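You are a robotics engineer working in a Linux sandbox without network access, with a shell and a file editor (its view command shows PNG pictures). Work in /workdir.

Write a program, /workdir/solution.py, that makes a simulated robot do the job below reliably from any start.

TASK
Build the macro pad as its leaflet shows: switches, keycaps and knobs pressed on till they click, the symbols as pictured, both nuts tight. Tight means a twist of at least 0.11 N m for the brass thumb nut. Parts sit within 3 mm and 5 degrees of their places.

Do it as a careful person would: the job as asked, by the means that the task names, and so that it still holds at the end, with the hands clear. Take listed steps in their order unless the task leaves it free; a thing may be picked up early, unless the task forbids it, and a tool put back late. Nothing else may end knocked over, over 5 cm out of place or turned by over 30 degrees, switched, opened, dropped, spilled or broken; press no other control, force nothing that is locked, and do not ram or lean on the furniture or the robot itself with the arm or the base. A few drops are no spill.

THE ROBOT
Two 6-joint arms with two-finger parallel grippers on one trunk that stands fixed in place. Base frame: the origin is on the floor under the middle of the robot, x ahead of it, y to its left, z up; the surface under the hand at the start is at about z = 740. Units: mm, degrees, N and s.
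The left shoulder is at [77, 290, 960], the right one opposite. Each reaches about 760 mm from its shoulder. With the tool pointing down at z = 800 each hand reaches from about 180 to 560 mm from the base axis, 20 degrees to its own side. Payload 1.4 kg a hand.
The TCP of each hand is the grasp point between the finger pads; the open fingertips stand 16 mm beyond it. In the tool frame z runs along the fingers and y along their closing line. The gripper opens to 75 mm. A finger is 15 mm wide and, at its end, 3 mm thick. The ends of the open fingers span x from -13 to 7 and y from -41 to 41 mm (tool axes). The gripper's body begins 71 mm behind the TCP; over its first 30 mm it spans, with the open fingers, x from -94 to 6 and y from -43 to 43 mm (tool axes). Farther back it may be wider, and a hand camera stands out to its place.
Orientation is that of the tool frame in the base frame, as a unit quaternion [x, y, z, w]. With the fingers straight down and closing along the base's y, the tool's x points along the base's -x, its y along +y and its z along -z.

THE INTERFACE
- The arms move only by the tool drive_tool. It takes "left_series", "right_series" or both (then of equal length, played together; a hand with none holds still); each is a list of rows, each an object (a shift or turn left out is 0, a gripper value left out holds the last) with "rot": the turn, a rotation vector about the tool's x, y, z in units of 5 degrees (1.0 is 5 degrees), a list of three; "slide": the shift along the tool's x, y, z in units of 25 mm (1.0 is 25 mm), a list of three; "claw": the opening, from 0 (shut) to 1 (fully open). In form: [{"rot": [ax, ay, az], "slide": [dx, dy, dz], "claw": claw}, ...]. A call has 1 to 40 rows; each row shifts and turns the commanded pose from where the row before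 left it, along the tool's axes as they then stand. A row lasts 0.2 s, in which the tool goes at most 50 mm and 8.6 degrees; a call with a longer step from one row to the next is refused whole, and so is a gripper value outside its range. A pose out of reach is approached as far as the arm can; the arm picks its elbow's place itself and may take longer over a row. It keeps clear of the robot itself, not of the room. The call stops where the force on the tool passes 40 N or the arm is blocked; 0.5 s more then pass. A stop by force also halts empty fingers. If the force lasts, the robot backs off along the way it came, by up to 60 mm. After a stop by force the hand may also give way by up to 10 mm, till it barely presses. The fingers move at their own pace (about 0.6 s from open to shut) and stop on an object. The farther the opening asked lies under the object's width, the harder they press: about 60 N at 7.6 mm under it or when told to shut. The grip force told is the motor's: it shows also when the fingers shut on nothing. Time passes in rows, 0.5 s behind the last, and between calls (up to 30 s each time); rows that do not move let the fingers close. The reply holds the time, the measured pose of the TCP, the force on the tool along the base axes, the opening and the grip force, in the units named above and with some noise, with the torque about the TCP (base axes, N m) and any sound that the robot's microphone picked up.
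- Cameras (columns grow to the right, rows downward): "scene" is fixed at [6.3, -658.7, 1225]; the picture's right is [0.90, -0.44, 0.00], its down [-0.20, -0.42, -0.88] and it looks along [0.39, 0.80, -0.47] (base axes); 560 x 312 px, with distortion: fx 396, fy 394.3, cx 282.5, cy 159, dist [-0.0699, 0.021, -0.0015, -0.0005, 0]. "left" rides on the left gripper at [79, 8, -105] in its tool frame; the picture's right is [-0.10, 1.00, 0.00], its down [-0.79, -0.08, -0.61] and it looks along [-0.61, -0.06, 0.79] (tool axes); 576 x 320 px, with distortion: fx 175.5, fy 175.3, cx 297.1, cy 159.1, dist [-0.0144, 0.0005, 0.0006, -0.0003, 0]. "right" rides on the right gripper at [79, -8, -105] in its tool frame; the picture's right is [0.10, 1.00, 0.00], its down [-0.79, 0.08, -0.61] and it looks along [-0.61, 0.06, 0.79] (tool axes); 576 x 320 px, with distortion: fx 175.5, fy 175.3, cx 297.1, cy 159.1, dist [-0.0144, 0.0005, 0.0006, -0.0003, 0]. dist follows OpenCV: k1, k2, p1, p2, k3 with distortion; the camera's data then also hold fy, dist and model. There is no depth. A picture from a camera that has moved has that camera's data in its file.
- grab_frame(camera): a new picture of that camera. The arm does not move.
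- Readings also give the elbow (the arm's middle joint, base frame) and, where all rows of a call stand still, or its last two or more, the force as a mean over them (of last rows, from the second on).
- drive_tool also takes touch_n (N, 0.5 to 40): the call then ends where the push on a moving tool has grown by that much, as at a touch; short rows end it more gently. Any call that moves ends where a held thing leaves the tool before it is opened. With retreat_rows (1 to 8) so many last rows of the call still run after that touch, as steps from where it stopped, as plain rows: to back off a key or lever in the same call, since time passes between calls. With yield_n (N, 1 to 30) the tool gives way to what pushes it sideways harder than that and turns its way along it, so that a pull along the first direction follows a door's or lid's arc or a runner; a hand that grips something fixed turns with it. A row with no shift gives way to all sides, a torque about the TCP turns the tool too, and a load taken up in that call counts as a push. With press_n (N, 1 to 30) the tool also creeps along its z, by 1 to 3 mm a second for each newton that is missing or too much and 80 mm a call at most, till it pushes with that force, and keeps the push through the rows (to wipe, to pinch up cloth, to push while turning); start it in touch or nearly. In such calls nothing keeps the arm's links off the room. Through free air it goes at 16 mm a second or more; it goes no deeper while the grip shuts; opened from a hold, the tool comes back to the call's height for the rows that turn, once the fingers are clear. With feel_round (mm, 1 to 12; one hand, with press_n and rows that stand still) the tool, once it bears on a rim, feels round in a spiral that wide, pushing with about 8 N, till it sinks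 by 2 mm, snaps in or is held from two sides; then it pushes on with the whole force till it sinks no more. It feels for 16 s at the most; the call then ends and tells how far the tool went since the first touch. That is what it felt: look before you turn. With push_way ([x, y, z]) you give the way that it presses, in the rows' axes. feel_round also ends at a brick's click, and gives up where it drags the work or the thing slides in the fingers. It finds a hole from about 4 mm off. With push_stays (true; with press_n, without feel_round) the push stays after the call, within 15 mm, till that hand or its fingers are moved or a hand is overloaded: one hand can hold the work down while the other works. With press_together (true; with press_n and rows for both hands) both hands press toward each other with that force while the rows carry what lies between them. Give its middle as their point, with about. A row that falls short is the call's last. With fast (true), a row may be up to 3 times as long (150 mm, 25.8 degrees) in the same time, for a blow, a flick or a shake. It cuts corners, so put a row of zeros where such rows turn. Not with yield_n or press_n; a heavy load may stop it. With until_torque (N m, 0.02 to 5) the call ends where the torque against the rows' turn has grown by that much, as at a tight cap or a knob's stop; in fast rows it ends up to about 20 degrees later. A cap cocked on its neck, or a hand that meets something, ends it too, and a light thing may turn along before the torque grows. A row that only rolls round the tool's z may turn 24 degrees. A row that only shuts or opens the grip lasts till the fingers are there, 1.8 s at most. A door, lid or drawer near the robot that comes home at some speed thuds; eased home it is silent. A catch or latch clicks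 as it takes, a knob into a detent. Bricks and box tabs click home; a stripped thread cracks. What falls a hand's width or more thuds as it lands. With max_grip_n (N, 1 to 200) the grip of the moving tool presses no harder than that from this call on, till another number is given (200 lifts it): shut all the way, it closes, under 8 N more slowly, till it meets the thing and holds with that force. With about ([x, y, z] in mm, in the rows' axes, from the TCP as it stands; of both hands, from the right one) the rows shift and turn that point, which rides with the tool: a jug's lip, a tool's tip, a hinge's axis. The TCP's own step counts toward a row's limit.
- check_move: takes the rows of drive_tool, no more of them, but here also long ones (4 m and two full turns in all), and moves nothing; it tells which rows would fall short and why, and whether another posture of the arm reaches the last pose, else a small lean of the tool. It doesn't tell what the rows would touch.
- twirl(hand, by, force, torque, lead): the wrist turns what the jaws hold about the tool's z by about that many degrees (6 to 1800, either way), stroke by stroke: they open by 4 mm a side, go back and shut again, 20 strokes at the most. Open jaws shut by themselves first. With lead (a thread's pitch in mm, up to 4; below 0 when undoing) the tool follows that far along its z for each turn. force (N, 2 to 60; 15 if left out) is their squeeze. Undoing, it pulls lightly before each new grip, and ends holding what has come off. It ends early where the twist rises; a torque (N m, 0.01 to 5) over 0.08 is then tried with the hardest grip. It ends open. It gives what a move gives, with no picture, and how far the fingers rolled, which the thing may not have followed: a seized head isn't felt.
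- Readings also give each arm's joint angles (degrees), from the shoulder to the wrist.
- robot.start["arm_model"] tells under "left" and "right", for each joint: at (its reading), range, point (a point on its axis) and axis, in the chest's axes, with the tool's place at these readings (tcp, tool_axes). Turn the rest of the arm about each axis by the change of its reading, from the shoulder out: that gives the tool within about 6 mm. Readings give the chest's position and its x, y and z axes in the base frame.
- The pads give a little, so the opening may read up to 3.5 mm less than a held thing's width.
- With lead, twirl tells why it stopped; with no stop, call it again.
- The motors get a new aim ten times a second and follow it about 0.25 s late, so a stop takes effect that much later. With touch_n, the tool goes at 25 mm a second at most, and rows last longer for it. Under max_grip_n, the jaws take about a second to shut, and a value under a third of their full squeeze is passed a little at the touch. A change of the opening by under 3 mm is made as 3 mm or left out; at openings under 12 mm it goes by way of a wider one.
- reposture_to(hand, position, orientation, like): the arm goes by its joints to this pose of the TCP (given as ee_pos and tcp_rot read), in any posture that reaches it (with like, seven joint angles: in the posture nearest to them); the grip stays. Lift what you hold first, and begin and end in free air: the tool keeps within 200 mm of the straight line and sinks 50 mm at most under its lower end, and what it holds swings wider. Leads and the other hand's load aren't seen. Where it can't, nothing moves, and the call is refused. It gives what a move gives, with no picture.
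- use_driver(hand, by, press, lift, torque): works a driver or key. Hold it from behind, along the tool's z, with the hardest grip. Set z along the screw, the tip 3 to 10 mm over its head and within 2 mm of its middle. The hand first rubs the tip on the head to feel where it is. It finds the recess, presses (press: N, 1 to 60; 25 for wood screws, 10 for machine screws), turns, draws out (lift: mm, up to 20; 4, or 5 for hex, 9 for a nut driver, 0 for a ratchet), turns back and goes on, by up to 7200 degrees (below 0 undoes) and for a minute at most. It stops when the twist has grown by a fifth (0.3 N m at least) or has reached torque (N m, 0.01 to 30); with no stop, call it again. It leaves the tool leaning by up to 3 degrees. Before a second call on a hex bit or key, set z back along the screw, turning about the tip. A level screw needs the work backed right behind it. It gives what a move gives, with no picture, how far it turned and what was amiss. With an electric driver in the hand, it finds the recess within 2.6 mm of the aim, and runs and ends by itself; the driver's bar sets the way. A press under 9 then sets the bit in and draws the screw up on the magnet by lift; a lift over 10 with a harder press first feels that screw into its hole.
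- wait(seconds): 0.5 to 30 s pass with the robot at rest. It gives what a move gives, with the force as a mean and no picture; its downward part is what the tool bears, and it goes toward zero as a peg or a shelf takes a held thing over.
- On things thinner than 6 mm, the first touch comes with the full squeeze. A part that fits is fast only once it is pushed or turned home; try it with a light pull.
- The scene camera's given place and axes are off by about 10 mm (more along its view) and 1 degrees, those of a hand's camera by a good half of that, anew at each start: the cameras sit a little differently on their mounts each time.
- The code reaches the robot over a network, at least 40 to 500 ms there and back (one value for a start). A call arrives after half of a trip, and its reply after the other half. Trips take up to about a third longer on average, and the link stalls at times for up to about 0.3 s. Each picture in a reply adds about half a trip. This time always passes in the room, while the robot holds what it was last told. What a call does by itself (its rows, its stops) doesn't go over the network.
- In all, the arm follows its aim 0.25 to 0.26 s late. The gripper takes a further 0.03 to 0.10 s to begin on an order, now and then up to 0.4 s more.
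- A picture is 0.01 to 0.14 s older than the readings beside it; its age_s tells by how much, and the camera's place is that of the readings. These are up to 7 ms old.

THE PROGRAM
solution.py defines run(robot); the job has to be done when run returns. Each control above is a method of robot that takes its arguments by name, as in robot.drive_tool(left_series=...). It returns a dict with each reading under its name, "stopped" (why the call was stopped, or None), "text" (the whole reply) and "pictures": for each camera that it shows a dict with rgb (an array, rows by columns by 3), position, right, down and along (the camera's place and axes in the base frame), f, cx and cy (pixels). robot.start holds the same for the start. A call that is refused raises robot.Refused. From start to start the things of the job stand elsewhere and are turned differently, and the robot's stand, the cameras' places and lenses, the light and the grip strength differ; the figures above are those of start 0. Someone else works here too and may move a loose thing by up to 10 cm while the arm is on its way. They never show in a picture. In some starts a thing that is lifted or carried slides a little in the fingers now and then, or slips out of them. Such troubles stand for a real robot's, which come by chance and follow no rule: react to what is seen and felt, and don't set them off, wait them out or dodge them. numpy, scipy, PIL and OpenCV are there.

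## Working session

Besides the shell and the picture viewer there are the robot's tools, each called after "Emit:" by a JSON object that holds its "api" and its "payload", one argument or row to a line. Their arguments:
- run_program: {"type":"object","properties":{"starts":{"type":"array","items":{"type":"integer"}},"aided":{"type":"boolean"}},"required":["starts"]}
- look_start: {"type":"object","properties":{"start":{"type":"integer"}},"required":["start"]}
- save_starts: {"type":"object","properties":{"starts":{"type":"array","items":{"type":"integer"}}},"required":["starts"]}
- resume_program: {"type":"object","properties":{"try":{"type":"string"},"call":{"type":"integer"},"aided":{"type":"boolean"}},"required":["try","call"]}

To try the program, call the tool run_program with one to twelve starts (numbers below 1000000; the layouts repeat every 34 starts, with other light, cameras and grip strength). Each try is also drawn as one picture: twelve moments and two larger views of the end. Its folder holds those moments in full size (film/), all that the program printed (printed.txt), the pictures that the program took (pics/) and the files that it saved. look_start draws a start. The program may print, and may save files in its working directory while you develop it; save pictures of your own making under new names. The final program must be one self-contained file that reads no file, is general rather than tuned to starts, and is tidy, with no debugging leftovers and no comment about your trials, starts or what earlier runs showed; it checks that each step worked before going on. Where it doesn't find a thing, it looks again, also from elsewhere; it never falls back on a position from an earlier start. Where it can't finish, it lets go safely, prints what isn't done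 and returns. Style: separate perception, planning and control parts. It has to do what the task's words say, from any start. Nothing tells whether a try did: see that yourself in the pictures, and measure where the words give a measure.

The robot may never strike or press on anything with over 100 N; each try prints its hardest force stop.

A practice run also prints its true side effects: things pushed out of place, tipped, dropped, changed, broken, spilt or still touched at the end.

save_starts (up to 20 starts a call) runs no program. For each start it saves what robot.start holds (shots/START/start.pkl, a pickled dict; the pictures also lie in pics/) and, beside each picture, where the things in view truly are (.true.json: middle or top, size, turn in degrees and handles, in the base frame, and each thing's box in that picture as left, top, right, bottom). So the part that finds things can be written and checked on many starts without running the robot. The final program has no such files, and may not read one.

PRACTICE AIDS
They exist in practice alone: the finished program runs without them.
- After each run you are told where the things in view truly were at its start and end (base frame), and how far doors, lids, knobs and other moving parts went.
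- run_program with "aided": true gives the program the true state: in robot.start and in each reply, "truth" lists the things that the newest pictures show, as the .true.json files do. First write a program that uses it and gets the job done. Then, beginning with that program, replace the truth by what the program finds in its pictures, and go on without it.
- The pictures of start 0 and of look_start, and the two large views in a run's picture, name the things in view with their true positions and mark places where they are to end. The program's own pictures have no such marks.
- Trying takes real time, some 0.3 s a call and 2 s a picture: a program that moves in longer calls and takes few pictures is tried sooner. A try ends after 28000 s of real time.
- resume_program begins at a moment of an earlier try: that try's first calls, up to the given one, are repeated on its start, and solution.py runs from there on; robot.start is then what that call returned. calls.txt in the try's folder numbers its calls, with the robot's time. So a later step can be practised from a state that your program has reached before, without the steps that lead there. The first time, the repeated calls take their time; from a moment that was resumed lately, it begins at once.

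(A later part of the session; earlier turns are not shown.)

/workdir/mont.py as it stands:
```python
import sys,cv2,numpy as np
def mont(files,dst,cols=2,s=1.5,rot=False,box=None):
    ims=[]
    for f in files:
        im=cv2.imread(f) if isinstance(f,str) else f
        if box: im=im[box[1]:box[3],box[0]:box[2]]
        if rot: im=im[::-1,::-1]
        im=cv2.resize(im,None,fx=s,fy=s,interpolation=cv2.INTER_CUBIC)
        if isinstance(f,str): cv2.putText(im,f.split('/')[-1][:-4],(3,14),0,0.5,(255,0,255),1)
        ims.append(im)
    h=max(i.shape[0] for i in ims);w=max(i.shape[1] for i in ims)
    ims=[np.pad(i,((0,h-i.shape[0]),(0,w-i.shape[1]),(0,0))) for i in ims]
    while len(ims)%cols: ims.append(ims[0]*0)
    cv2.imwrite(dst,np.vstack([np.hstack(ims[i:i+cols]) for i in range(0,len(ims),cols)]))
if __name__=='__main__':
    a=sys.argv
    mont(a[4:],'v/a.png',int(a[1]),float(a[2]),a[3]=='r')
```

```bash
cd /workdir; cat src/c_tracking.py src/d_parts.py
```

```text
# =============================================================================
# Perception: pictures, and the poses of the large things from their edges
# =============================================================================
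class Picture:
    """A hand camera's picture, with its lens and its pose in the world."""
    blur = 0.7

    def __init__(self, data):
        self.rgb = np.asarray(data["rgb"], np.float32)
        self.height, self.width = self.rgb.shape[:2]
        self.K = np.array([[data["f"], 0, data["cx"]], [0, data.get("fy", data["f"]), data["cy"]], [0, 0, 1]])
        self.dist = np.array(data.get("dist", np.zeros(5)), float)
        axes = np.array([data["right"], data["down"], data["along"]]).T
        self.reported = pose(Rotation.from_matrix(axes).as_matrix(), data["position"])
        self.pose = self.reported
        self.hidden = np.zeros((self.height, self.width), np.uint8)

    @property
    def eye(self):
        return self.pose[:3, 3]

    def local(self, points):
        return (np.asarray(points, float) - self.eye) @ self.pose[:3, :3]

    def project(self, points):
        return self.project_local(self.local(points))

    def project_local(self, X):
        depth = np.maximum(X[..., 2], 1.0)
        x, y = X[..., 0] / depth, X[..., 1] / depth
        k1, k2, p1, p2 = self.dist[:4]
        r = np.minimum(x * x + y * y, 6.0)
        gain = 1 + k1 * r + k2 * r * r
        near = r < 6
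        u = x * gain + near * (2 * p1 * x * y + p2 * (r + 2 * x * x))
        v = y * gain + near * (p1 * (r + 2 * y * y) + 2 * p2 * x * y)
        return np.stack([self.K[0, 0] * u + self.K[0, 2], self.K[1, 1] * v + self.K[1, 2]], -1)

    def rays(self, uv):
        xy = cv2.undistortPoints(np.array(uv, float).reshape(-1, 1, 2), self.K, self.dist).reshape(-1, 2)
        return np.c_[xy, np.ones(len(xy))] @ self.pose[:3, :3].T

    def on_level(self, uv, z):
        """Where the rays through these pixels meet the level z."""
        rays = self.rays(uv)
        return self.eye + rays * ((z - self.eye[2]) / np.minimum(rays[:, 2:], -1e-3))

    def sample(self, uv, image=None):
        uv = uv.astype(np.float32)
        return cv2.remap(self.rgb if image is None else image, uv[..., 0], uv[..., 1], cv2.INTER_LINEAR,
                         borderMode=cv2.BORDER_REPLICATE)

    def outline(self, points):
        return cv2.convexHull(self.project(points).astype(np.float32))[:, 0]

    def hide(self, points, margin=1):
        """Marks the convex hull of the points as covered."""
        outline = [np.rint(np.clip(self.outline(points), -5000, 5000) * 8).astype(np.int32)]
        cv2.fillPoly(self.hidden, outline, 1, shift=3)
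        cv2.polylines(self.hidden, outline, True, 1, 2 * margin, shift=3)

    def shows(self, uv):
        """Which pixels lie in the picture and off the robot's own hand."""
        uv = np.clip(uv, -9, 9999).astype(np.float32)
        flat = uv.reshape(-1, uv.shape[-2], 2)
        blocked = cv2.remap(self.hidden, flat[..., 0], flat[..., 1], cv2.INTER_NEAREST, borderValue=1)
        return blocked.reshape(uv.shape[:-1]) == 0


OUTLINE, CREASE, LINE = range(3)
WARM = np.array([1.0, 0.0, -1.0])
BRIGHT = np.array([1.0, 1.0, 1.0]) / 3
BLUISH = np.array([0.0, -0.5, 1.5])


def edge(a, b, face, other, contrast, kind=OUTLINE, spacing=4.0):
    """Samples along an edge between two faces, one to a row. `contrast` weighs the colours so that
    the step from outside to inside comes to about 1 or more, as a share of the brightness."""
    a, b = np.array(a, float), np.array(b, float)
    count = max(2, round(np.linalg.norm(b - a) / spacing))
    points = a + np.outer((np.arange(count) + 0.5) / count, b - a)
    return np.c_[points, np.tile(np.r_[unit(b - a), face, other, contrast, kind], (count, 1))]


def rim(middle, half, z, face, contrast, kind=OUTLINE, hole=False, spacing=4.0, trim=0.0):
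    """The four edges round a level rectangle, or round a rectangular hole."""
    rows = []
    for side in np.array([[1, 0, 0], [0, 1, 0], [-1, 0, 0], [0, -1, 0]], float):
        along = np.cross(UP, side)
        size = np.r_[half, 0]
        centre, reach = np.r_[middle, z] + side * size, along * (size - trim)
        rows.append(edge(centre - reach, centre + reach, face, -side if hole else side, contrast, kind, spacing))
    return np.vstack(rows)


def round_hole(y, radius, z, contrast):
    angles = np.linspace(0, 2 * np.pi, int(radius * 3) + 3, endpoint=False)
    out = np.c_[np.cos(angles), np.sin(angles), 0 * angles]
    same = np.ones((len(out), 1))
    return np.c_[out * radius + (0, y, z), np.cross(UP, out), same * UP, -out, same * contrast, same * CREASE]


def board_edges():
    rows = [rim((0, 0), MAT, 0, UP, -WARM / 0.25, CREASE, spacing=5)]
    for x in np.arange(-106, 100, 20.0):
        rows.append(edge((x, -286, 0), (x, 274, 0), UP, (1, 0, 0), BRIGHT / 0.03, LINE, 10))
    for y in np.arange(-286, 280, 20.0):
        rows.append(edge((-106, y, 0), (94, y, 0), UP, (0, 1, 0), BRIGHT / 0.03, LINE, 10))
    for pad in PADS:
        rows += [rim(pad, (PAD_HALF, PAD_HALF), z, face, -BRIGHT / 0.4, trim=1)
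                 for z, face in ((PAD_HEIGHT, UP), (0, -UP))]
    return np.vstack(rows)


def case_edges(open_sockets=range(5), bare=True):
    rows = [rim((0, 0), PLATE, -CASE_HEIGHT, -UP, -BRIGHT / 0.35, spacing=3)]
    if bare:
        rows.append(rim((0, 0), PLATE, 0, UP, -BRIGHT / 0.35, spacing=3))
        rows += [rim((0, SOCKETS_Y[i]), (SOCKET_HALF, SOCKET_HALF), 0, UP, BLUISH / 0.4, CREASE, True, 3, 1)
                 for i in open_sockets]
    return np.vstack(rows)


def frame_edges(loose=True):
    rows = [rim((0, 0), PLATE, z, face, WARM / 0.5, spacing=3, trim=4) for z, face in ((FRAME_HEIGHT, UP), (0, -UP))]
    rows.append(rim((0, WINDOW_Y), WINDOW, FRAME_HEIGHT, UP, WARM / 0.5, hole=True, spacing=3, trim=1))
    if loose:
        rows += [round_hole(y, 3.0, FRAME_HEIGHT, WARM / 0.6) for y in STUDS_Y]
        rows += [round_hole(y, 6.2, FRAME_HEIGHT, WARM / 0.6) for y in SHAFTS_Y]
    return np.vstack(rows)


def finger_edges(opening):
    rows, dark, front = [], -BRIGHT / 0.5, (1, 0, 0)
    for side in (-1, 1):
        outer = [(FINGER_FRONT, side * (opening / 2 + thick), z) for z, _, thick in FINGER]
        inner = [(FINGER_FRONT, side * opening / 2, z) for z, _, _ in FINGER]
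        back = [(x, side * opening / 2, z) for z, x, _ in FINGER]
        inward = (0, -side, 0)
        rows += [edge(outer[0], outer[1], front, unit((0, side, 0.17)), dark, spacing=2),
                 edge(outer[1], outer[2], front, unit((0, side, 0.4)), dark, spacing=2)[:10],
                 edge(inner[0], inner[1], front, inward, dark, spacing=2),
                 edge(inner[0], back[0], inward, UP, dark, spacing=2)[1:],
                 edge(back[0], back[1], inward, (-0.8, 0, 0.6), dark, spacing=2)]
    return np.vstack(rows)


def corners(low, high):
    return np.array(np.meshgrid(*zip(low, high))).reshape(3, -1).T.astype(float)


def hand_hulls(opening):
    """The fingers and the palm as convex sets of points in the tool frame."""
    hulls = [corners(*PALM), corners((-52, -opening / 2 - 26, -80), (8, opening / 2 + 26, -58))]
    for side in (-1, 1):
        rings = [corners((x, side * opening / 2, z), (FINGER_FRONT, side * (opening / 2 + thick), z))
                 for z, x, thick in FINGER]
        hulls += [np.vstack(pair) for pair in zip(rings, rings[1:])]
    return hulls


def box(T, low, high):
    """A box as its middle's pose and its half sizes."""
    low, high = np.array(low, float), np.array(high, float)
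    return T @ pose(p=(low + high) / 2), (high - low) / 2


def frame_boxes():
    """The wooden frame as four boxes round its window."""
    (x, y), (a, b) = PLATE, WINDOW
    spans = [(-x, -y, -a, y), (a, -y, x, y), (-a, -y, a, WINDOW_Y - b), (-a, WINDOW_Y + b, a, y)]
    return [box(np.eye(4), (x0, y0, 0), (x1, y1, FRAME_HEIGHT)) for x0, y0, x1, y1 in spans]


def behind(eye, points, boxes):
    """Which points are hidden from the eye by one of the boxes."""
    hidden = np.zeros(len(points), bool)
    for T, half in boxes:
        start = (eye - T[:3, 3]) @ T[:3, :3]
        ray = (points - eye) @ T[:3, :3] + 1e-9
        a, b = (-half - start) / ray, (half - start) / ray
        enter, leave = np.minimum(a, b).max(1), np.maximum(a, b).min(1)
        hidden |= (enter < leave) & (leave > 0) & (enter < 1)
    return hidden


def spread(shift, turn_deg):
    """Covariance of a pose from its spread in mm and degrees (one value, or one for each axis)."""
    return np.diag(np.r_[np.broadcast_to(shift, 3), np.radians(np.broadcast_to(turn_deg, 3))] ** 2 + 1e-12)


class Body:
    """A rigid thing that is followed by its edges; without a covariance it stands fixed."""

    def __init__(self, edges, T=np.eye(4), covariance=None, boxes=()):
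        self.edges, self.pose, self.covariance, self.boxes = edges, T, covariance, boxes
        self.seen = self.found = 0

    def solids(self):
        return [(self.pose @ T, half) for T, half in self.boxes]


class EdgeFit:
    """Moves the camera and the free bodies till their edges lie on those of the picture."""
    STEP = 0.5

    def __init__(self, picture, covariance, bodies, screens=()):
        self.picture, self.bodies, self.screens = picture, bodies, list(screens)
        self.free = [picture] + [body for body in bodies if body.covariance is not None]
        self.first = [thing.pose for thing in self.free]
        self.prior = np.zeros((6 * len(self.free),) * 2)
        for i, block in enumerate([covariance] + [body.covariance for body in self.free[1:]]):
            self.prior[6 * i:6 * i + 6, 6 * i:6 * i + 6] = block
        self.root = np.linalg.cholesky(self.prior)
        self.x = np.zeros(len(self.prior))
        self.covariance = self.prior

    def _set(self, x):
        self.x = x
        for thing, first, step in zip(self.free, self.first, (self.root @ x).reshape(-1, 6)):
            thing.pose = nudged(first, step)

    def _look(self, reach, lines):
        """For every visible sample: how the picture answers along its normal, and its Jacobian."""
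        picture = self.picture
        owner = np.concatenate([np.full(len(body.edges), i) for i, body in enumerate(self.bodies)])
        rows = np.vstack([np.c_[apply(body.pose, body.edges[:, :3]),
                                (body.edges[:, 3:12].reshape(-1, 3) @ body.pose[:3, :3].T).reshape(-1, 9),
                                body.edges[:, 12:]] for body in self.bodies])
        X, kind = rows[:, :3], rows[:, 15]
        view = unit(picture.eye - X)
        front, other = (view * rows[:, 6:9]).sum(1), (view * rows[:, 9:12]).sum(1)
        local = picture.local(X)
        keep = np.where(kind == OUTLINE, front * other < 0, front > 0.15) & (local[:, 2] > 20)
        keep &= (kind != LINE) | (lines & (front * picture.K[0, 0] > 0.45 * local[:, 2]))
        keep[keep] = picture.shows(picture.project_local(local[keep])[None])[0] if keep.any() else []
        outward = np.where(kind[:, None] == OUTLINE, rows[:, 6:9] + rows[:, 9:12], rows[:, 9:12])
        boxes = self.screens + [solid for body in self.bodies for solid in body.solids()]
        keep[keep] = ~behind(picture.eye, X[keep] + 0.8 * outward[keep] + 0.2 * view[keep], boxes)
        rows, X, kind, local, owner, outward = (a[keep] for a in (rows, X, kind, local, owner, outward))
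        if not len(rows):
            return None

        uv = picture.project_local(local)
        tangent = unit(picture.project(X + 0.5 * rows[:, 3:6]) - uv)
        normal = tangent[:, ::-1] * (1, -1)
        normal *= np.sign(((picture.project(X + outward) - uv) * normal).sum(1))[:, None]
        offsets = np.arange(-reach - 2, reach + 2.1, self.STEP)
        path = uv[:, None] + normal[:, None] * offsets[:, None]
        width = np.where(kind == LINE, 2.5, 1.0)[:, None, None] * tangent[:, None]
        colours = sum(picture.sample(path + k * width) for k in (-1, -0.5, 0, 0.5, 1)) / 5
        value = np.einsum("ijk,ik->ij", colours, rows[:, 12:15])
        light = colours.mean(2)
        light = (light[:, :-8] + light[:, 8:]) / 2 + 10
        step = value[:, 2:-6] - value[:, 6:-2]
        ridge = value[:, 4:-4] - (value[:, :-8] + value[:, 8:]) / 2
        answer = np.where(kind[:, None] == LINE, ridge, step)
        clear = picture.shows(path)
        answer *= clear[:, :-8] & clear[:, 8:]

        pull = np.c_[normal, -(normal * local[:, :2]).sum(1) / local[:, 2]] * picture.K[0, 0] / local[:, 2:]
        pull = pull @ picture.pose[:3, :3].T
        J = np.zeros((len(X), len(self.x)))
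        J[:, :6] = -np.c_[pull, np.cross(X - picture.eye, pull)]
        for i, body in enumerate(self.free[1:], 1):
            own = owner == self.bodies.index(body)
            J[own, 6 * i:6 * i + 6] = np.c_[pull, np.cross(X - body.pose[:3, 3], pull)][own]
        return offsets[4:-4], answer, answer / light, J @ self.root, kind, owner

    def search(self, reach):
        """Finds the best match within the priors, from far off, by ever narrower random trials."""
        seen = self._look(reach, False)
        if seen is None:
            return
        offsets, _, strength, J, _, _ = seen
        strength, J = strength[::2], J[::2]
        score = np.clip(strength - 0.2, 0, 0.8).astype(np.float32)
        random = np.random.default_rng(0)
        mean, root = self.x, 1.3 * np.eye(len(self.x))
        for blur in reach / self.STEP * 0.3 * 0.72 ** np.arange(7):
            width = 2 * int(blur) + 1
            soft = cv2.blur(cv2.dilate(score, np.ones((1, width))), (width, 1), borderType=cv2.BORDER_CONSTANT)
            trials = mean + random.standard_normal((500, len(mean))) @ root.T
            index = np.rint(((trials - self.x) @ J.T - offsets[0]) / self.STEP).astype(int)
            total = soft[np.arange(len(J)), np.clip(index, 0, len(offsets) - 1)].sum(1) - 0.5 * (trials ** 2).sum(1)
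            best = trials[np.argsort(-total)[:40]]
            mean = best.mean(0)
            root = np.linalg.cholesky(0.75 * np.cov(best.T) + 0.25 * root @ root.T)
        self._set(mean)

    def refine(self, reach, lines=False):
        """Robust least squares on the nearest edges."""
        seen = self._look(reach, lines)
        if seen is None:
            return
        offsets, answer, strength, J, kind, owner = seen
        peak = (answer[:, 1:-1] >= answer[:, :-2]) & (answer[:, 1:-1] > answer[:, 2:])
        peak &= (answer[:, :-2] > 0) & (answer[:, 2:] > 0) & (strength[:, 1:-1] > 0.35)
        merit = peak * np.minimum(strength[:, 1:-1], 1.5) * np.exp(-0.5 * (offsets[1:-1] / (0.7 * reach)) ** 2)
        at, each = merit.argmax(1) + 1, np.arange(len(J))
        left, top, right = (answer[each, at + k] for k in (-1, 0, 1))
        miss = offsets[at] + self.STEP * 0.5 * (left - right) / np.minimum(left - 2 * top + right, -1e-6)
        trust = peak.any(1) * np.minimum(strength[each, at], 1) / np.where(kind == LINE, 0.9, 0.7) ** 2
        step = np.zeros(len(self.x))
        for scale in np.geomspace(max(reach / 2, 0.4), max(reach / 6, 0.4), 5):
            weight = trust / (1 + ((miss - J @ step) / scale) ** 2) ** 2
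            normal = (J.T * weight) @ J + np.eye(len(step))
            step = np.linalg.solve(normal, (J.T * weight) @ miss - self.x)
        self.covariance = self.root @ np.linalg.solve(normal, self.root.T)
        good = (trust > 0) & (np.abs(miss - J @ step) < 0.8)
        for i, body in enumerate(self.bodies):
            own = (owner == i) & (kind != LINE)
            body.seen, body.found = own.sum(), (own & good).sum()
        self._set(self.x + step)

    def run(self, reach):
        while reach > 5:
            self.search(reach)
            reach /= 2.5
        for reach, lines in ((4, False), (2.5, False), (2, True), (1.5, True)):
            self.refine(reach, lines)
        return self

    def block(self, thing):
        i = 6 * self.free.index(thing)
        return self.covariance[i:i + 6, i:i + 6]

    def share_found(self):
        return sum(body.found for body in self.bodies) / (sum(body.seen for body in self.bodies) + 10)


# =============================================================================
# Perception: the small parts, by drawing them and comparing with the pictures
# =============================================================================
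def mat_colour(picture):
    """The mat's colour in this picture, by which all other colours are measured."""
    spots = np.array([(x, y, 0) for x in (-105, -100, -12, 8, 98, 106) for y in range(-280, 281, 10)], float)
    uv = picture.project(spots[picture.local(spots)[:, 2] > 30])
    uv = uv[picture.shows(uv[None])[0]] if len(uv) else uv
    return np.median(picture.sample(uv[None])[0] if len(uv) > 10 else picture.rgb.mean(2), 0).mean() * np.ones(3) \
        if len(uv) <= 10 else np.median(picture.sample(uv[None])[0], 0)


def smoothing(count, sigma):
    weights = np.exp(-0.5 * ((np.arange(count)[:, None] - np.arange(count)) / sigma) ** 2)
    return (weights / weights.sum(1, keepdims=True)).astype(np.float32)


class Patch:
    """The piece of a picture round a part. Each face of the part may take a colour of its own, near that of
    its material; slow changes of brightness, such as shadows, count little."""
    FINE, NOISE, FIRM, KEEP = 3, 0.07, 0.001, 0.15

    def __init__(self, picture, middle, radius=17.0):
        self.picture, self.middle = picture, np.array(middle, float)
        ball = picture.project(middle + radius * np.vstack([np.eye(3), -np.eye(3), unit(corners([-1] * 3, [1] * 3))]))
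        self.low = np.floor(ball.min(0))
        self.size = tuple(np.clip(np.ceil(ball.max(0)) - self.low + 1, 8, 80).astype(int)[::-1])
        height, width = self.size
        self.uv = self.low + np.stack(np.meshgrid(np.arange(width), np.arange(height)), -1)
        self.valid = picture.shows(self.uv).astype(np.float32)
        self.pixel = (np.arange(height * self.FINE)[:, None] // self.FINE * width
                      + np.arange(width * self.FINE) // self.FINE).ravel()
        self.blur, self.wide = ([smoothing(n, sigma) for n in self.size] for sigma in (picture.blur, 2.0))
        self.norm = (1 - self.KEEP) / (self.wide[0] @ self.valid @ self.wide[1].T + 1e-6)
        self.light = mat_colour(picture).astype(np.float32)
        self.seen = self._detail(self._cut(np.zeros((1, 2)))[0])

    def _cut(self, shifts):
        """The patch at each of these shifts: shifts by colours by rows by columns."""
        uv = (self.uv + shifts[:, None, None]).reshape(-1, self.size[1], 2)
        return np.moveaxis((self.picture.sample(uv) / self.light).reshape(len(shifts), *self.size, 3), -1, 1)

    def _detail(self, layers):
        layers = layers * self.valid
        layers = layers - self.wide[0] @ layers @ self.wide[1].T * self.norm * self.valid
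        return layers.reshape(*layers.shape[:-2], -1)

    def _labels(self, kind, T):
        eye = (self.picture.eye - T[:3, 3]) @ T[:3, :3]
        faces = np.flatnonzero(((eye - kind.middles) * kind.normals).sum(1) > 0)
        uv = (self.picture.project(apply(T, kind.points)) - self.low + 0.5) * self.FINE - 0.5
        uv = np.rint(np.clip(uv, -999, 999) * 16).astype(np.int32)
        labels = np.zeros(np.multiply(self.size, self.FINE), np.uint8)
        for i in faces[np.argsort(-np.abs(kind.middles[faces, 2] - eye[2]))]:
            cv2.fillConvexPoly(labels, uv[kind.spans[i]], kind.labels[i], shift=4)
        return labels

    def _layers(self, kind, T):
        """The labels in view, the detail that each adds to the picture and how firm its colour is."""
        labels = self._labels(kind, T).ravel()
        used = np.flatnonzero(np.bincount(labels))
        index = np.zeros(used[-1] + 1, int)
        index[used] = np.arange(len(used))
        cover = np.bincount(index[labels] * self.valid.size + self.pixel, minlength=len(used) * self.valid.size)
        cover = cover.astype(np.float32).reshape(-1, *self.size) / self.FINE ** 2
        firm = kind.firmness[used] * (self.FIRM * ((cover * self.valid).sum((1, 2)) + 2))[:, None, None]
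        return used, self._detail(self.blur[0] @ cover @ self.blur[1].T), firm

    @staticmethod
    def _normal(weighted, layers, firm):
        normal = np.einsum("ij,kl->ikjl", weighted @ layers.T, np.eye(3))
        each = np.arange(len(layers))
        normal[each, :, each, :] += firm
        return normal.reshape(3 * len(layers), -1)

    def scanner(self, places):
        """A function that tells, for a part at each of these places, how much of the detail it explains."""
        stack = self._detail(self._cut(self.picture.project(places) - self.picture.project(self.middle)))
        energy = (stack ** 2).sum((1, 2)).mean()
        plain = (stack @ self._detail(self.valid)) ** 2 / (self._detail(self.valid) ** 2).sum()

        def scan(kind, R):
            used, layers, firm = self._layers(kind, pose(R, self.middle + kind.depth(R) * UP - 8 * UP))
            pull = np.einsum("ikl,il->ik", firm, kind.colours[used])
            match = (stack.reshape(-1, layers.shape[1]) @ layers.T).reshape(len(places), 3, -1)
            match = (match.transpose(0, 2, 1) + pull).reshape(len(places), -1)
            explained = (match.T * np.linalg.solve(self._normal(layers, layers, firm), match.T)).sum(0)
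            return (explained - (pull * kind.colours[used]).sum() - plain.sum(1)) / np.sqrt(energy)

        return scan

    def explain(self, kind, T):
        """The best colours for the part in this pose; returns what that gains over no part at all."""
        used, layers, firm = self._layers(kind, T)
        pull, weight = np.einsum("ikl,il->ik", firm, kind.colours[used]), np.ones(self.valid.size, np.float32)
        for _ in range(2):
            weighted = layers * weight
            colours = np.linalg.solve(self._normal(weighted, layers, firm), (weighted @ self.seen.T + pull).ravel())
            colours = colours.reshape(-1, 3)
            rest = self.seen - colours.T.astype(np.float32) @ layers
            weight = 1 / (1 + (rest ** 2).sum(0) / self.NOISE ** 2)
        odd = colours - kind.colours[used]
        palette = kind.colours.astype(np.float32)
        palette[used] = colours
        cost = np.einsum("ik,ikl,il", odd, firm, odd) / self.NOISE ** 2 - np.log(weight).sum()
        return self.plain() - cost, (palette, layers, rest, weight)

    def plain(self):
        flat = self._detail(self.valid)
        rest = self.seen - np.outer(self.seen @ flat / (flat @ flat + 1e-6), flat)
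        return np.log1p((rest ** 2).sum(0) / self.NOISE ** 2).sum()

    def draw(self, kind, T, palette):
        image = cv2.resize(palette.take(self._labels(kind, T), 0), self.size[::-1], interpolation=cv2.INTER_AREA)
        return self.blur[0] @ np.moveaxis(image, -1, 0) @ self.blur[1].T

    def slope(self, kind, pairs, state):
        """Normal equations for steps from the first toward the second pose of each pair."""
        palette, layers, rest, weight = state
        J = self._detail(np.array([self.draw(kind, b, palette) - self.draw(kind, a, palette) for a, b in pairs])) / 2
        weighted = layers * weight
        J = J - J @ weighted.T @ np.linalg.inv(weighted @ layers.T + 3 * np.eye(len(layers), dtype=np.float32)) @ layers
        pull = (J * weight).reshape(len(J), -1) / self.NOISE ** 2
        return pull @ J.reshape(len(J), -1).T, pull @ rest.ravel()


def fit_part(patches, kind, T, moves, limits, rounds=5):
    """Refines a part's pose by the nudges `moves`, each about as often as its limit says at the most.
    Returns what the part explains of the patches, and the pose."""
    def judge(x):
        found = [patch.explain(kind, nudged(T, x @ moves)) for patch in patches]
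        return sum(gain for gain, _ in found) - ((x / limits) ** 2).sum(), x, [state for _, state in found]

    gain, x, states = judge(np.zeros(len(moves)))
    for _ in range(rounds):
        pairs = [(nudged(T, x @ moves - move), nudged(T, x @ moves + move)) for move in moves]
        normal, pull = np.diag(0.2 + 1.0 / limits ** 2), -x / limits ** 2
        for patch, state in zip(patches, states):
            more = patch.slope(kind, pairs, state)
            normal, pull = normal + more[0], pull + more[1]
        step = np.linalg.solve(normal, pull)
        trials = (judge(x + stride * step) for stride in (2.5, 1))
        better = next((trial for trial in trials if trial[0] > gain), None)
        if better is None:
            break
        gain, x, states = better
    return gain, nudged(T, x @ moves)


def freedoms(kind, T, tipping=True, slack=(4.0, 4.0, 1.0), slack_deg=8.0):
    """The nudges (0.4 mm or 2.5 degrees) that a part standing or lying about may take, and their limits."""
    axes = list(T[:3, :2].T) * bool(tipping) + [T[:3, 2]] * bool(kind.period)
    moves = [np.r_[0.4 * axis, 0, 0, 0] for axis in np.eye(3)] + [np.r_[0, 0, 0, np.radians(2.5) * a] for a in axes]
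    return np.array(moves), np.r_[np.divide(slack, 0.4), [slack_deg / 2.5] * len(axes)]


def resting(kind, R, xy):
    return pose(R, np.r_[xy[:2], ground(xy) + kind.depth(R)])


def scan_kinds(pictures, kinds, xy, reach=6.0):
    """For every kind and attitude the best place round xy: (score, kind, pose), the best first."""
    steps = np.arange(-reach, reach + 0.1, 1.5)
    places = np.array([(xy[0] + x, xy[1] + y, 8) for x in steps for y in steps if np.hypot(x, y) < reach + 1])
    places[:, 2] += ground(places)
    middle = np.r_[xy[:2], ground(xy) + 8]
    scanners = [Patch(picture, middle).scanner(places) for picture in pictures]
    found = []
    for kind in kinds:
        for R in kind.attitudes():
            scores = sum(scan(kind, R) for scan in scanners)
            found.append((scores.max(), kind, resting(kind, R, places[scores.argmax()])))
    return sorted(found, key=lambda entry: -entry[0])


def same_way(kind, A, B):
    """Whether two poses of a part differ too little to be told apart by a rough search."""
    turned = wrap(yaw_of(inverse(A) @ B), kind.period) if kind.period and tilt_of(A) < 1 else 0
    return A[:3, 2] @ B[:3, 2] > 0.85 and abs(turned) < 40


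def recognise(pictures, kinds, xy, reach=6.0, tries=5):
    """What lies round xy, and how: (gain, kind, pose), the best first."""
    rough = []
    for entry in scan_kinds(pictures, kinds, xy, reach):
        _, kind, T = entry
        new = not any(kind is other and same_way(kind, T, U) for _, other, U in rough)
        first_upright = tilt_of(T) < 1 and kind is entry[1] and not any(tilt_of(U) < 1 for _, _, U in rough)
        if new and (len(rough) < tries or first_upright):
            rough.append(entry)
    patches = [Patch(picture, rough[0][2][:3, 3], 19) for picture in pictures]
    found = []
    for _, kind, T in rough:
        gain, T = fit_part(patches, kind, T, *freedoms(kind, T, tilt_of(T) % 180 > 1))
        found.append((gain, kind, T))
    return sorted(found, key=lambda entry: -entry[0])
```

```bash
cd /workdir; cat src/e_estimation.py src/h_arm.py src/i_cell.py
```

```text
# =============================================================================
# Perception: where a hand truly is
# =============================================================================
class HandModel:
    """Maps joint readings to the true pose of the camera and the tool in the world. A Kalman filter
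    learns the errors of the stand, the wrist and the joints from the pictures."""
    STAND, WRIST, OFFSET, GAIN, LEAD, LOCAL = (slice(i, i + 6) for i in range(0, 36, 6))
    MIDDLE = np.radians([15, 40, 80, 60, 90, 0])
    LOCAL_SPREAD = np.radians([0.15, 0.15, 0.2, 0.25, 0.2, 0.3])

    def __init__(self, kinematics, picture):
        self.kinematics = kinematics
        self.given_mount = inverse(kinematics.tool) @ picture.reported
        self.mount, self.mount_covariance = self.given_mount, spread((5, 5, 6), 0.5)
        self.stand = np.eye(4)
        self.x = np.zeros(36)
        self.x[self.LEAD] = (-0.4, 0, 0, 0, 0, 0)
        self.P = np.diag(np.r_[np.diag(spread((8, 8, 3), 0.4)), np.diag(spread(5, 2)),
                               np.radians([1, 1, 1.5, 2, 2, 2]) ** 2, np.full(6, 0.015 ** 2),
                               np.full(6, 0.25 ** 2), self.LOCAL_SPREAD ** 2])

    def _base(self):
        return nudged(self.stand, self.x[self.STAND])

    def _camera_on_wrist(self):
        return nudged(np.eye(4), self.x[self.WRIST]) @ self.given_mount

    def _shift(self, lead):
        return self.x[self.OFFSET] + self.x[self.LOCAL] + self.x[self.LEAD] * np.clip(lead, -0.012, 0.012)

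    def _true_joints(self, q, lead):
        return q + self._shift(lead) + self.x[self.GAIN] * (q - self.MIDDLE)

    def camera(self, q, lead):
        return self._base() @ self.kinematics.forward(self._true_joints(q, lead)) @ self._camera_on_wrist()

    def tool(self, q, lead=0.0):
        return self.camera(q, lead) @ inverse(self.mount)

    def joints(self, T, lead=0.0):
        """The readings at which the tool has the pose T, or each pose of a stack."""
        q = self.kinematics.solve(inverse(self._base()) @ T @ self.mount @ inverse(self._camera_on_wrist()))
        return self.MIDDLE + (q - self._shift(lead) - self.MIDDLE) / (1 + self.x[self.GAIN])

    def jacobian(self, q, lead, point):
        """How a point that rides with the hand moves, in the world, with each joint."""
        base = self._base()
        T, J = self.kinematics.jacobian(self._true_joints(q, lead))
        R = np.kron(np.eye(2), base[:3, :3])
        return carry(point - apply(base, T[:3, 3])) @ R @ J

    def predict(self, q, lead):
        """The camera's pose, its covariance and its derivative by the filter's state."""
        camera, base = self.camera(q, lead), self._base()
        eye = camera[:3, 3]
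        wrist = base @ self.kinematics.forward(self._true_joints(q, lead))
        J = self.jacobian(q, lead, eye)
        H = np.hstack([carry(eye - base[:3, 3]), carry(eye - wrist[:3, 3]) @ np.kron(np.eye(2), wrist[:3, :3]),
                       J, J * (q - self.MIDDLE), J * np.clip(lead, -0.012, 0.012), J])
        return camera, H @ self.P @ H.T, H

    def moved(self, step):
        """What was learned of the last posture fades with the way that the joints go."""
        keep = np.ones(36)
        keep[self.LOCAL] = np.exp(-0.02 - np.linalg.norm(step) / 1.5 - np.abs(step))
        self.x = self.x * keep
        self.P = self.P * np.outer(keep, keep)
        self.P[self.LOCAL, self.LOCAL] += np.diag((1 - keep[self.LOCAL] ** 2) * self.LOCAL_SPREAD ** 2)

    def doubt_stand(self, shift, turn_deg):
        """The board, and with it the world frame, may have moved."""
        H = carry(self._base()[:3, 3])
        self.P[self.STAND, self.STAND] += H @ spread((shift, shift, 0), (0, 0, turn_deg)) @ H.T

    def learn(self, H, step, before, after):
        """Takes in a fit that moved the camera by `step` and narrowed its covariance."""
        information = np.linalg.inv(after) - np.linalg.inv(before)
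        gain = self.P @ H.T @ np.linalg.inv(np.eye(6) + information @ (H @ self.P @ H.T + spread(0.1, 0.03)))
        self.x = self.x + gain @ np.linalg.solve(after, step)
        self.P = self.P - gain @ information @ H @ self.P
        self.P = (self.P + self.P.T) / 2

    def fit_mount(self, picture, opening):
        """Refines the camera's place on the hand from the outline of the empty fingers."""
        picture.pose = self.mount
        wide = self.mount_covariance[2, 2] > 4
        fit = EdgeFit(picture, self.mount_covariance, [Body(finger_edges(opening))]).run(14 if wide else 4)
        if fit.share_found() > 0.55:
            self.mount, self.mount_covariance = picture.pose, fit.block(picture) + spread(0.03, 0.001)
        return fit.share_found() > 0.55


# =============================================================================
# Control: one arm
# =============================================================================
class Trouble(Exception):
    """A step did not go as planned."""


class Arm:
    """Drives one arm in its joint space, against the joints' friction and softness."""
    STIFFNESS = np.array([80, 80, 80, 10, 10, 10.0])      # N m / rad
    STICKY = np.radians([0.5, 0.25, 0.3, 1.0, 1.0, 1.0])  # how readily each joint is used for a correction
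    MOST_LEAD = np.radians([[-1], [1]]) * [1.0, 1.5, 1.5, 2.0, 2.0, 4.0]
    SAFE_Z = 75.0

    def __init__(self, robot, hand):
        self.robot, self.hand = robot, hand
        self.side = 1 if hand == "left" else -1
        self.kinematics = Kinematics(robot.start, hand)
        self.model = HandModel(self.kinematics, Picture(robot.start["pictures"][hand]))
        self.q = self.aim = self.kinematics.zero
        self.command = self.kinematics.tool
        self.band = np.radians([[-0.27, -0.95, -0.9, -0.2, -0.38, -0.33], [0.27, 0.95, 0.3, 0.55, 0.38, 0.33]])
        self.read(robot.start)

    @property
    def lead(self):
        return self.aim - self.q

    @property
    def tool(self):
        return self.model.tool(self.q, self.lead)

    def set_joints(self, q):
        self.model.moved(q - self.q)
        self.q = q

    def read(self, reply):
        def value(name):
            return reply[f"{self.hand}_{name}"]

        q = np.radians(value("joint angles"))[Kinematics.JOINTS]
        T, J = self.kinematics.jacobian(q)
        error = difference(T, pose(Rotation.from_quat(value("tcp_rot")).as_matrix(), value("ee_pos")))
        weight = np.r_[np.full(3, 15.0), np.full(3, 1000.0)]
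        J = J * weight[:, None]
        self.set_joints(q + np.linalg.solve(J.T @ J + 1500 ** 2 * np.eye(6), J.T @ (weight * error)))
        self.opening, self.grip, self.force = value("opening"), value("grip_force"), np.array(value("contact_force"))
        self.reply = reply

    def margin(self, T):
        return self.kinematics.margin(self.model.joints(T))

    def resync(self):
        self.aim, self.command = self.q, self.kinematics.forward(self.q)

    def play(self, aims, opening=None, **options):
        """Commands these joint angles, a row each. Returns why the arm stopped early, if it did."""
        path, command, last = [], self.command, self.aim
        for aim in aims:
            size = difference(command, self.kinematics.forward(aim))
            count = int(max(np.linalg.norm(size[:3]) / 42, np.degrees(np.linalg.norm(size[3:])) / 7.5)) + 1
            for i in range(1, count + 1):
                q = last + (aim - last) * i / count
                T = self.kinematics.forward(q)
                step = inverse(command) @ T
                row = {"rot": (np.degrees(log_rot(step[:3, :3])) / 5).tolist(), "slide": (step[:3, 3] / 25).tolist()}
                if opening is not None:
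                    row["claw"] = float(np.clip(opening / WIDEST, 0, 1))
                path.append((row, q, T))
                command = T
            last = aim
        for i in range(0, len(path), 40):
            part = path[i:i + 40]
            reply = self.robot.drive_tool(**{f"{self.hand}_series": [row for row, _, _ in part]}, **options)
            self.read(reply)
            _, self.aim, self.command = part[-1]
            if reply["stopped"] or "out of reach" in reply["text"]:
                self.resync()
                return reply["stopped"] or "out of reach"
        return None

    def fingers(self, opening, rows=1, **options):
        return self.play([self.aim] * rows, opening, **options)

    def follow(self, joints, opening=None, **options):
        """Goes through these joint angles, aiming ahead of each by as much as friction holds back."""
        lead, last, aims, run = self.lead, self.q, [], np.zeros(6)
        for q in joints:
            step = q - last
            run = np.where(run * step > 0, run, 0) + step
            lead = np.clip(lead + np.where(np.abs(run) > 0.003, 4 * step, 0), *self.band)
            aims.append(q + lead)
            last = q
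        stopped = self.play(aims, opening, **options)
        if not stopped:
            for j in np.flatnonzero(np.abs(run) > 0.04):
                way = int(run[j] > 0)
                self.band[way, j] += 0.15 * np.clip(self.lead[j] - self.band[way, j], -0.01, 0.01)
        return stopped

    def line(self, start, end, step):
        """Joint angles along the straight line between two poses."""
        way = difference(start, end)
        count = int(max(np.linalg.norm(way[:3]), np.degrees(np.linalg.norm(way[3:])) * 4) / step) + 1
        return self.model.joints(np.array([nudged(start, way * (i + 1) / count) for i in range(count)]))

    def within_reach(self, T):
        """The pose, drawn toward the shoulder as far as it takes to reach it."""
        inward = unit((self.model.stand[:3, 3] + self.kinematics.points[0] - T[:3, 3]) * (1, 1, 0))
        poses = np.array([shifted(T, inward * d) for d in range(0, 80, 4)])
        margins = self.margin(poses)
        return poses[np.argmax(np.minimum(margins, 6))]

    def slide(self, T, step=10.0, **options):
        """A straight move."""
        joints = self.line(self.tool, T, step)
        if self.kinematics.margin(joints).min() < -3:
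            raise Trouble("a pose is out of reach")
        return self.follow(joints, **options)

    def travel(self, T, opening=None, height=SAFE_Z):
        """Goes up, across at a safe height and down to the pose."""
        now = self.tool
        first, second = (self.within_reach(raised(P, max(0, height - P[2, 3]))) for P in (now, T))
        joints = list(self.line(now, first, 15))
        start, end = self.model.joints(np.array([first, second]))
        count = int(np.degrees(np.abs(end - start) * (2, 2, 1.5, 1, 1, 1)).max() / 7) + 1
        floor = min(first[2, 3], second[2, 3])
        for i in range(1, count + 1):
            between = self.model.tool(start + (end - start) * i / count)
            lifted = self.within_reach(raised(between, floor - between[2, 3])) if between[2, 3] < floor - 3 else between
            joints.append(self.model.joints(lifted))
        joints += [joints[-1]] + list(self.line(second, T, 10))
        stopped = self.follow(joints, opening)
        if stopped:
            raise Trouble(f"the {self.hand} arm was stopped: {stopped}")

    def correct(self, error, point):
        """One small step that takes out this error of a point of the hand, by the nimbler joints."""
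        weight = np.r_[np.full(3, 1 / 0.4), np.full(3, 1 / np.radians(1.0))]
        J = self.model.jacobian(self.q, self.lead, point) * weight[:, None]
        scale = self.STICKY * max(1.0, np.linalg.norm(error[:3]) / 3, np.degrees(np.linalg.norm(error[3:])))
        step = np.linalg.solve(J.T @ J + np.diag(scale ** -2), J.T @ (weight * error))
        edge_lead = np.where(step > 0, self.band[1], self.band[0])
        wanted = np.clip(np.abs(step) / np.radians(0.15), 0, 1)
        slack = np.maximum((0.5 * edge_lead - self.lead) * np.sign(step), 0) * np.sign(step)
        lead = self.lead + 0.8 * step + wanted ** 2 * slack
        return self.play([self.q + np.clip(lead, *(self.band + self.MOST_LEAD))])

    def settle(self, T, across=0.7, along=1.0, point=(0, 0, 10), tries=12):
        """Corrects till a point of the hand is within these distances, level and in height, of its goal."""
        for attempt in range(tries + 1):
            error = self.error(T, point)
            if (np.linalg.norm(error[:2]) < across and abs(error[2]) < along
                    and np.linalg.norm(error[3:]) < np.radians(1.5)):
                return True
            if attempt < tries:
                error[2] = np.sign(error[2]) * max(abs(error[2]) - along / 3, 0)
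                if self.correct(error, apply(self.tool, point)):
                    break
        return False

    def error(self, T, point=(0, 0, 10)):
        offset = pose(p=point)
        return difference(self.tool @ offset, T @ offset)

    def load(self, force, point, torque=(0, 0, 0)):
        """The change of aim with which the hand pushes with this force (N) and torque (N m) at a point."""
        J = self.model.jacobian(self.q, self.lead, point)
        return J.T @ np.r_[np.asarray(force) / 1000, torque] / self.STIFFNESS


# =============================================================================
# Control: both arms and what is known of the room
# =============================================================================
def planar(shift, turn_deg):
    return spread((shift, shift, 0.01), (0.002, 0.002, turn_deg))


class Cell:
    """Takes pictures and keeps the poses of the hands, the case and the frame up to date."""

    def __init__(self, robot):
        self.robot = robot
        self.arms = [Arm(robot, hand) for hand in HANDS]
        self.board = Body(board_edges())
        self.case = Body(case_edges(), pose(p=(55, 0, CASE_HEIGHT)), planar(1, 0.4),
                         [box(np.eye(4), (*-PLATE, -CASE_HEIGHT), (*PLATE, 0))])
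        self.frame = Body(frame_edges(), pose(p=(-60, 0, RAIL_HEIGHT)), planar(1, 0.4), frame_boxes())

    def other(self, arm):
        return self.arms[1 - self.arms.index(arm)]

    def snap(self, arm):
        return Picture(self.robot.grab_frame(camera=arm.hand)["pictures"][arm.hand])

    def mask(self, arm, picture):
        picture.pose = arm.model.mount
        for hull in hand_hulls(arm.opening):
            picture.hide(hull)

    def locate(self, arm, picture, widen):
        """Fits the camera's pose, and those of the case and the frame, to a picture."""
        predicted, covariance, H = arm.model.predict(arm.q, arm.lead)
        covariance = 2 * covariance + spread(0.5 + widen, 0.15 + widen / 4)
        sigma = np.sqrt(np.diag(covariance))
        reach = np.clip(2.5 * picture.K[0, 0] * (sigma[:3].max() / max(predicted[2, 3], 100) + sigma[3:].max()), 4, 36)
        bodies = [self.board, self.case, self.frame]
        before = [body.pose for body in bodies]
        picture.pose = predicted
        fit = EdgeFit(picture, covariance, bodies).run(reach)
        picture.share = fit.share_found()
        if picture.share < 0.45:
            picture.pose = predicted
            for body, T in zip(bodies, before):
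                body.pose = T
            return False
        picture.step = difference(predicted, picture.pose)
        picture.covariance = fit.block(picture)
        arm.model.learn(H, picture.step, covariance, picture.covariance)
        for body in fit.free[1:]:
            body.covariance = fit.block(body) + planar(0.05, 0.02)
        return True

    def look(self, arm):
        picture = self.snap(arm)
        self.mask(arm, picture)
        picture.located = self.locate(arm, picture, 0) or self.locate(arm, picture, 5)
        return picture
```

```bash
cd /workdir; cat dev/ex.py dev/lib.py dev/pr.sh
```

```text
from lib import *
def begin(robot):
    c=Cell(robot)
    b=np.array([t for t in robot.start['truth'] if 'frame' in t['name']][0]['centre'])+[60,0,-13]
    c.origin=b
    for a in c.arms:
        a.model.stand=pose(p=-b)
        a.model.fit_mount(Picture(robot.start['pictures'][a.hand]),a.opening)
    return c
def park(c,a): a.travel(pose(tool_down(a.side*20),np.array([270,a.side*400,960])-c.origin))
def notes(r): return [l for l in r['text'].split('\n') if not l.startswith(('left_','right_','chest','truth','clock')) and 'joints allow' not in l]
def deg6(d): return np.r_[d[:3],np.degrees(d[3:])].round(2)
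def truth(c,name,r=None):
    r=r or c.robot.grab_frame(camera='scene')
    return [dict(t,p=np.array(t['centre'])-c.origin) for t in r['truth'] if name in t['name']]
def calibrate(c,a):
    for i in range(3):
        a.travel(pose(tool_down(-a.side*30*i,20),[-60,a.side*(100+30*i),150-30*i]))
        p=c.snap(a);a.model.fit_mount(p,a.opening);c.mask(a,p);c.locate(a,p,0)

def align(c,a,T,across=.7,along=.8,n=3,**k):
    for i in range(n):
        a.settle(T,across,along,**k);p=c.look(a)
        if a.settle(T,across*1.2,along*1.2,tries=0,**k): break
    return p
def at(R,tip): return pose(R,np.array(tip,float)-R@[1.5,0,16])
def best_yaw(a,p,yaw,period,lean=0):
    c=[(min(a.margin(raised(at(tool_down(y,lean),p),30)),30)-abs(wrap(y+a.side*30))*.05,y) for y in yaw+np.arange(0,360,period)]
    return max(c)[1]
def save(p,name): cv2.imwrite(name+'.png',p.rgb[...,::-1].astype(np.uint8));pickle.dump((p.rgb.astype(np.uint8),p.K,p.dist,p.pose,p.hidden),open(name+'.pk','wb'))
class Counter:
    def __init__(s,robot,n=0): s.r=robot;s.n=n;s.start=robot.start;s.Refused=robot.Refused
    def __getattr__(s,k):
        def f(**a): s.n+=1;return getattr(s.r,k)(**a)
        return f
def checkpoint(c,name,extra=None):
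    import copyreg
    r=c.robot
    for o in [c]+c.arms: o.robot=None
    pickle.dump((r.n,c,extra),open(name+'.ck','wb'));print('checkpoint',name,r.n)
    for o in [c]+c.arms: o.robot=r
def restore(robot,path):
    n,c,extra=pickle.load(open(path,'rb'));r=Counter(robot,n)
    for o in [c]+c.arms: o.robot=r
    return c,extra
def find(c,a,t):
    return min(truth(c,t['name'],c.robot.grab_frame(camera=a.hand)),key=lambda u:np.linalg.norm(u['p']-t['p']))
def pick(c,a,t,h,force,yaw=None,lean=0,opening=30):
    R0=tool_down(best_yaw(a,t['p'],0,30,lean),lean)
    a.travel(a.within_reach(at(R0,t['p']+[0,0,60])));t=find(c,a,t)
    g=t['foot_top_z'][0]-752;yaw=best_yaw(a,t['p'],t['yaw'],90,lean) if yaw is None else yaw
    T=at(tool_down(yaw,lean),[*t['p'][:2],g+h])
    a.travel(raised(T,22),opening=opening,height=50);align(c,a,raised(T,22),1.5,3,1)
    a.slide(raised(T,3),4);align(c,a,T,.9,.7,2)
    a.fingers(0,2,max_grip_n=force);c.look(a)
    P=pose(rot_z(yaw),[*t['p'][:2],g]);H=inverse(a.tool)@P;H[1,3]=0
    H[:3,:3]=exp_rot(log_rot(H[:3,:3]@(inverse(T)@P)[:3,:3].T)*[0,1,0])@(inverse(T)@P)[:3,:3]
    o=a.opening;a.slide(raised(a.tool,25),8);print('picked',t['name'],t['p'],'hold',H[:3,3],o,a.opening,notes(a.reply))
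    return H
def rep(c,a,H,G,tag,look=False):
    if look: p=c.look(a)
    print('   ',tag,deg6(difference(G,a.tool@H)),'F',a.force,'op',a.opening,notes(a.reply))
    if look: return p
HALF={'switch':7.9,'nut':7,'keycap':6,'knob':8.5}
def kind(t): return [k for k in HALF if k in t['name']][0]
def look2(c,a):
    r=c.robot.grab_frame(camera=a.hand);p=Picture(r['pictures'][a.hand]);c.mask(a,p)
    p.located=c.locate(a,p,0) or c.locate(a,p,5);p.truth=[dict(t,p=np.array(t['centre'])-c.origin) for t in r['truth']]
    return p
def held_truth(c,a,p,k):
    L=[t for t in p.truth if k in t['name']];tip=apply(a.tool,(1.5,0,14))
    t=min(L,key=lambda t:np.linalg.norm(t['p']-tip)) if L else None
    return t
def refine_hold(c,a,H,k,T,n=7):
    rng=np.random.default_rng(1);X=[]
    for i in range(n):
        a.slide(shifted(T,rng.uniform(-3,3,3)),3);p=look2(c,a);t=held_truth(c,a,p,k)
        if t: X.append(apply(inverse(a.tool),t['p']))
    X=np.array(X);H=H.copy();old=H[:3,3].copy();H[:3,3]=X.mean(0)-H[:3,2]*HALF[k]
    print('hold',old,'->',H[:3,3],'sd',X.std(0));return H
def doubt(c): c.case.covariance=c.case.covariance+planar(1,.5)
def press_to(a,q0,F,point): return a.play([q0+a.load([0,0,-F],point)]*2)
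def view_pose(a,point,dist,yaw,lean):
    R=tool_down(yaw,lean);cam=a.model.mount[:3,3];ray=rot_y(-23)@UP
    return pose(R,np.array(point,float)-R@(cam+dist*ray))
def azimuth(a,p):
    d=np.array(p[:2])-(a.model.stand[:3,3]+a.kinematics.points[0])[:2];return np.degrees(np.arctan2(d[1],d[0]))
def keep(c,a,tag,D,**k):
    p=look2(c,a);D.append(dict(k,tag=tag,hand=a.hand,rgb=p.rgb.astype(np.uint8),K=p.K,dist=p.dist,pose=p.pose,hidden=np.packbits(p.hidden),located=p.located,share=p.share,truth=p.truth,tool=a.tool,opening=a.opening,cov=getattr(p,'covariance',None),step=getattr(p,'step',None)));return p
def kind_of(t): return [k for k in KINDS if k.name in t['name']][0]
def in_hand(a,p,k,H,slack=(2,.7,.4,2.)):
    tool=p.pose@inverse(a.model.mount);T=tool@H;x,y,z=tool[:3,:3].T;up=T[:3,2];fw=np.cross(y,up)
    moves=np.array([np.r_[.4*fw,0,0,0],np.r_[.4*y,0,0,0],np.r_[.4*up,0,0,0],np.r_[0,0,0,np.radians(2.5)*y]])
    g,T=fit_part([Patch(p,T[:3,3])],k,T,moves,np.array(slack)/[.4,.4,.4,2.5]*.25)
    return g,inverse(tool)@T
def pick2(c,a,t,h,force,yaw=None,lean=0,opening=30):
    k=kind_of(t)
    R0=tool_down(best_yaw(a,t['p'],0,30,lean),lean)
    a.travel(a.within_reach(at(R0,t['p']+[0,0,60])));t=find(c,a,t)
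    g=t['foot_top_z'][0]-752;yaw=best_yaw(a,t['p'],t['yaw'],90,lean) if yaw is None else yaw
    T=at(tool_down(yaw,lean),[*t['p'][:2],g+h])
    a.travel(raised(T,22),opening=opening,height=50);p=align(c,a,raised(T,22),1.5,3,1)
    P=pose(rot_z(t['yaw']),[*t['p'][:2],g+k.height/2]);_,P=fit_part([Patch(p,P[:3,3])],k,P,*freedoms(k,P,False,(2,2,.05)))
    T=at(tool_down(yaw,lean),[*P[:2,3],g+h])
    a.slide(raised(T,3),4);align(c,a,T,.9,.7,2)
    a.fingers(0,2,max_grip_n=force);p=c.look(a)
    P=pose(rot_z(yaw+(90*round(wrap(yaw_of(P)-yaw)/90) if k.period else 0)),P[:3,3]);H=inverse(a.tool)@P;H[1,3]=0
    H[:3,:3]=exp_rot(log_rot(H[:3,:3]@(inverse(T)@P)[:3,:3].T)*[0,1,0])@(inverse(T)@P)[:3,:3]
    g1,H1=in_hand(a,p,k,H,(4,2,.1,.5))
    o=a.opening;a.slide(raised(a.tool,25),8);g2,H2=in_hand(a,c.look(a),k,H1)
    print('picked',t['name'],t['p'],'hold',H[:3,3],H1[:3,3],H2[:3,3],deg6(difference(H1,H2)),round(g1),round(g2),o,a.opening,notes(a.reply))
    return H1
import os;os.environ["OPENBLAS_NUM_THREADS"]="1"
import glob,pickle,sys,time,json,os
sys.path.insert(0,'/workdir')
from mont import mont
for _f in sorted(glob.glob('/workdir/src/[a-z]_*.py')): exec(compile(open(_f).read(),_f,'exec'))
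cv2.setNumThreads(1)
np.set_printoptions(suppress=True,precision=2,linewidth=170)
def draw_edges(pic,bodies,s=2):
    im=cv2.resize(pic.rgb[...,::-1].astype(np.uint8),None,fx=s,fy=s,interpolation=cv2.INTER_CUBIC)
    for b in bodies:
        e=b.edges;X=apply(b.pose,e[:,:3]);v=(pic.eye-X)@b.pose[:3,:3]
        k=np.where(e[:,15]==0,(v*e[:,6:9]).sum(1)*(v*e[:,9:12]).sum(1)<0,True)&(pic.local(X)[:,2]>10)
        for (u,v),kind in zip((pic.project(X[k])+.5)*s-.5,e[k,15]):
            if 0<=u<im.shape[1]-1 and 0<=v<im.shape[0]-1: im[int(round(v)),int(round(u))]=(255,0,255) if kind<2 else (0,255,0)
    return im
#!/bin/bash
cd /workdir; n=$(ls runs | tail -1 | cut -c1-3); for d in runs/${n}_*; do echo "== $d"; cut -c1-${1:-260} $d/printed.txt | tail -${2:-60}; done
```

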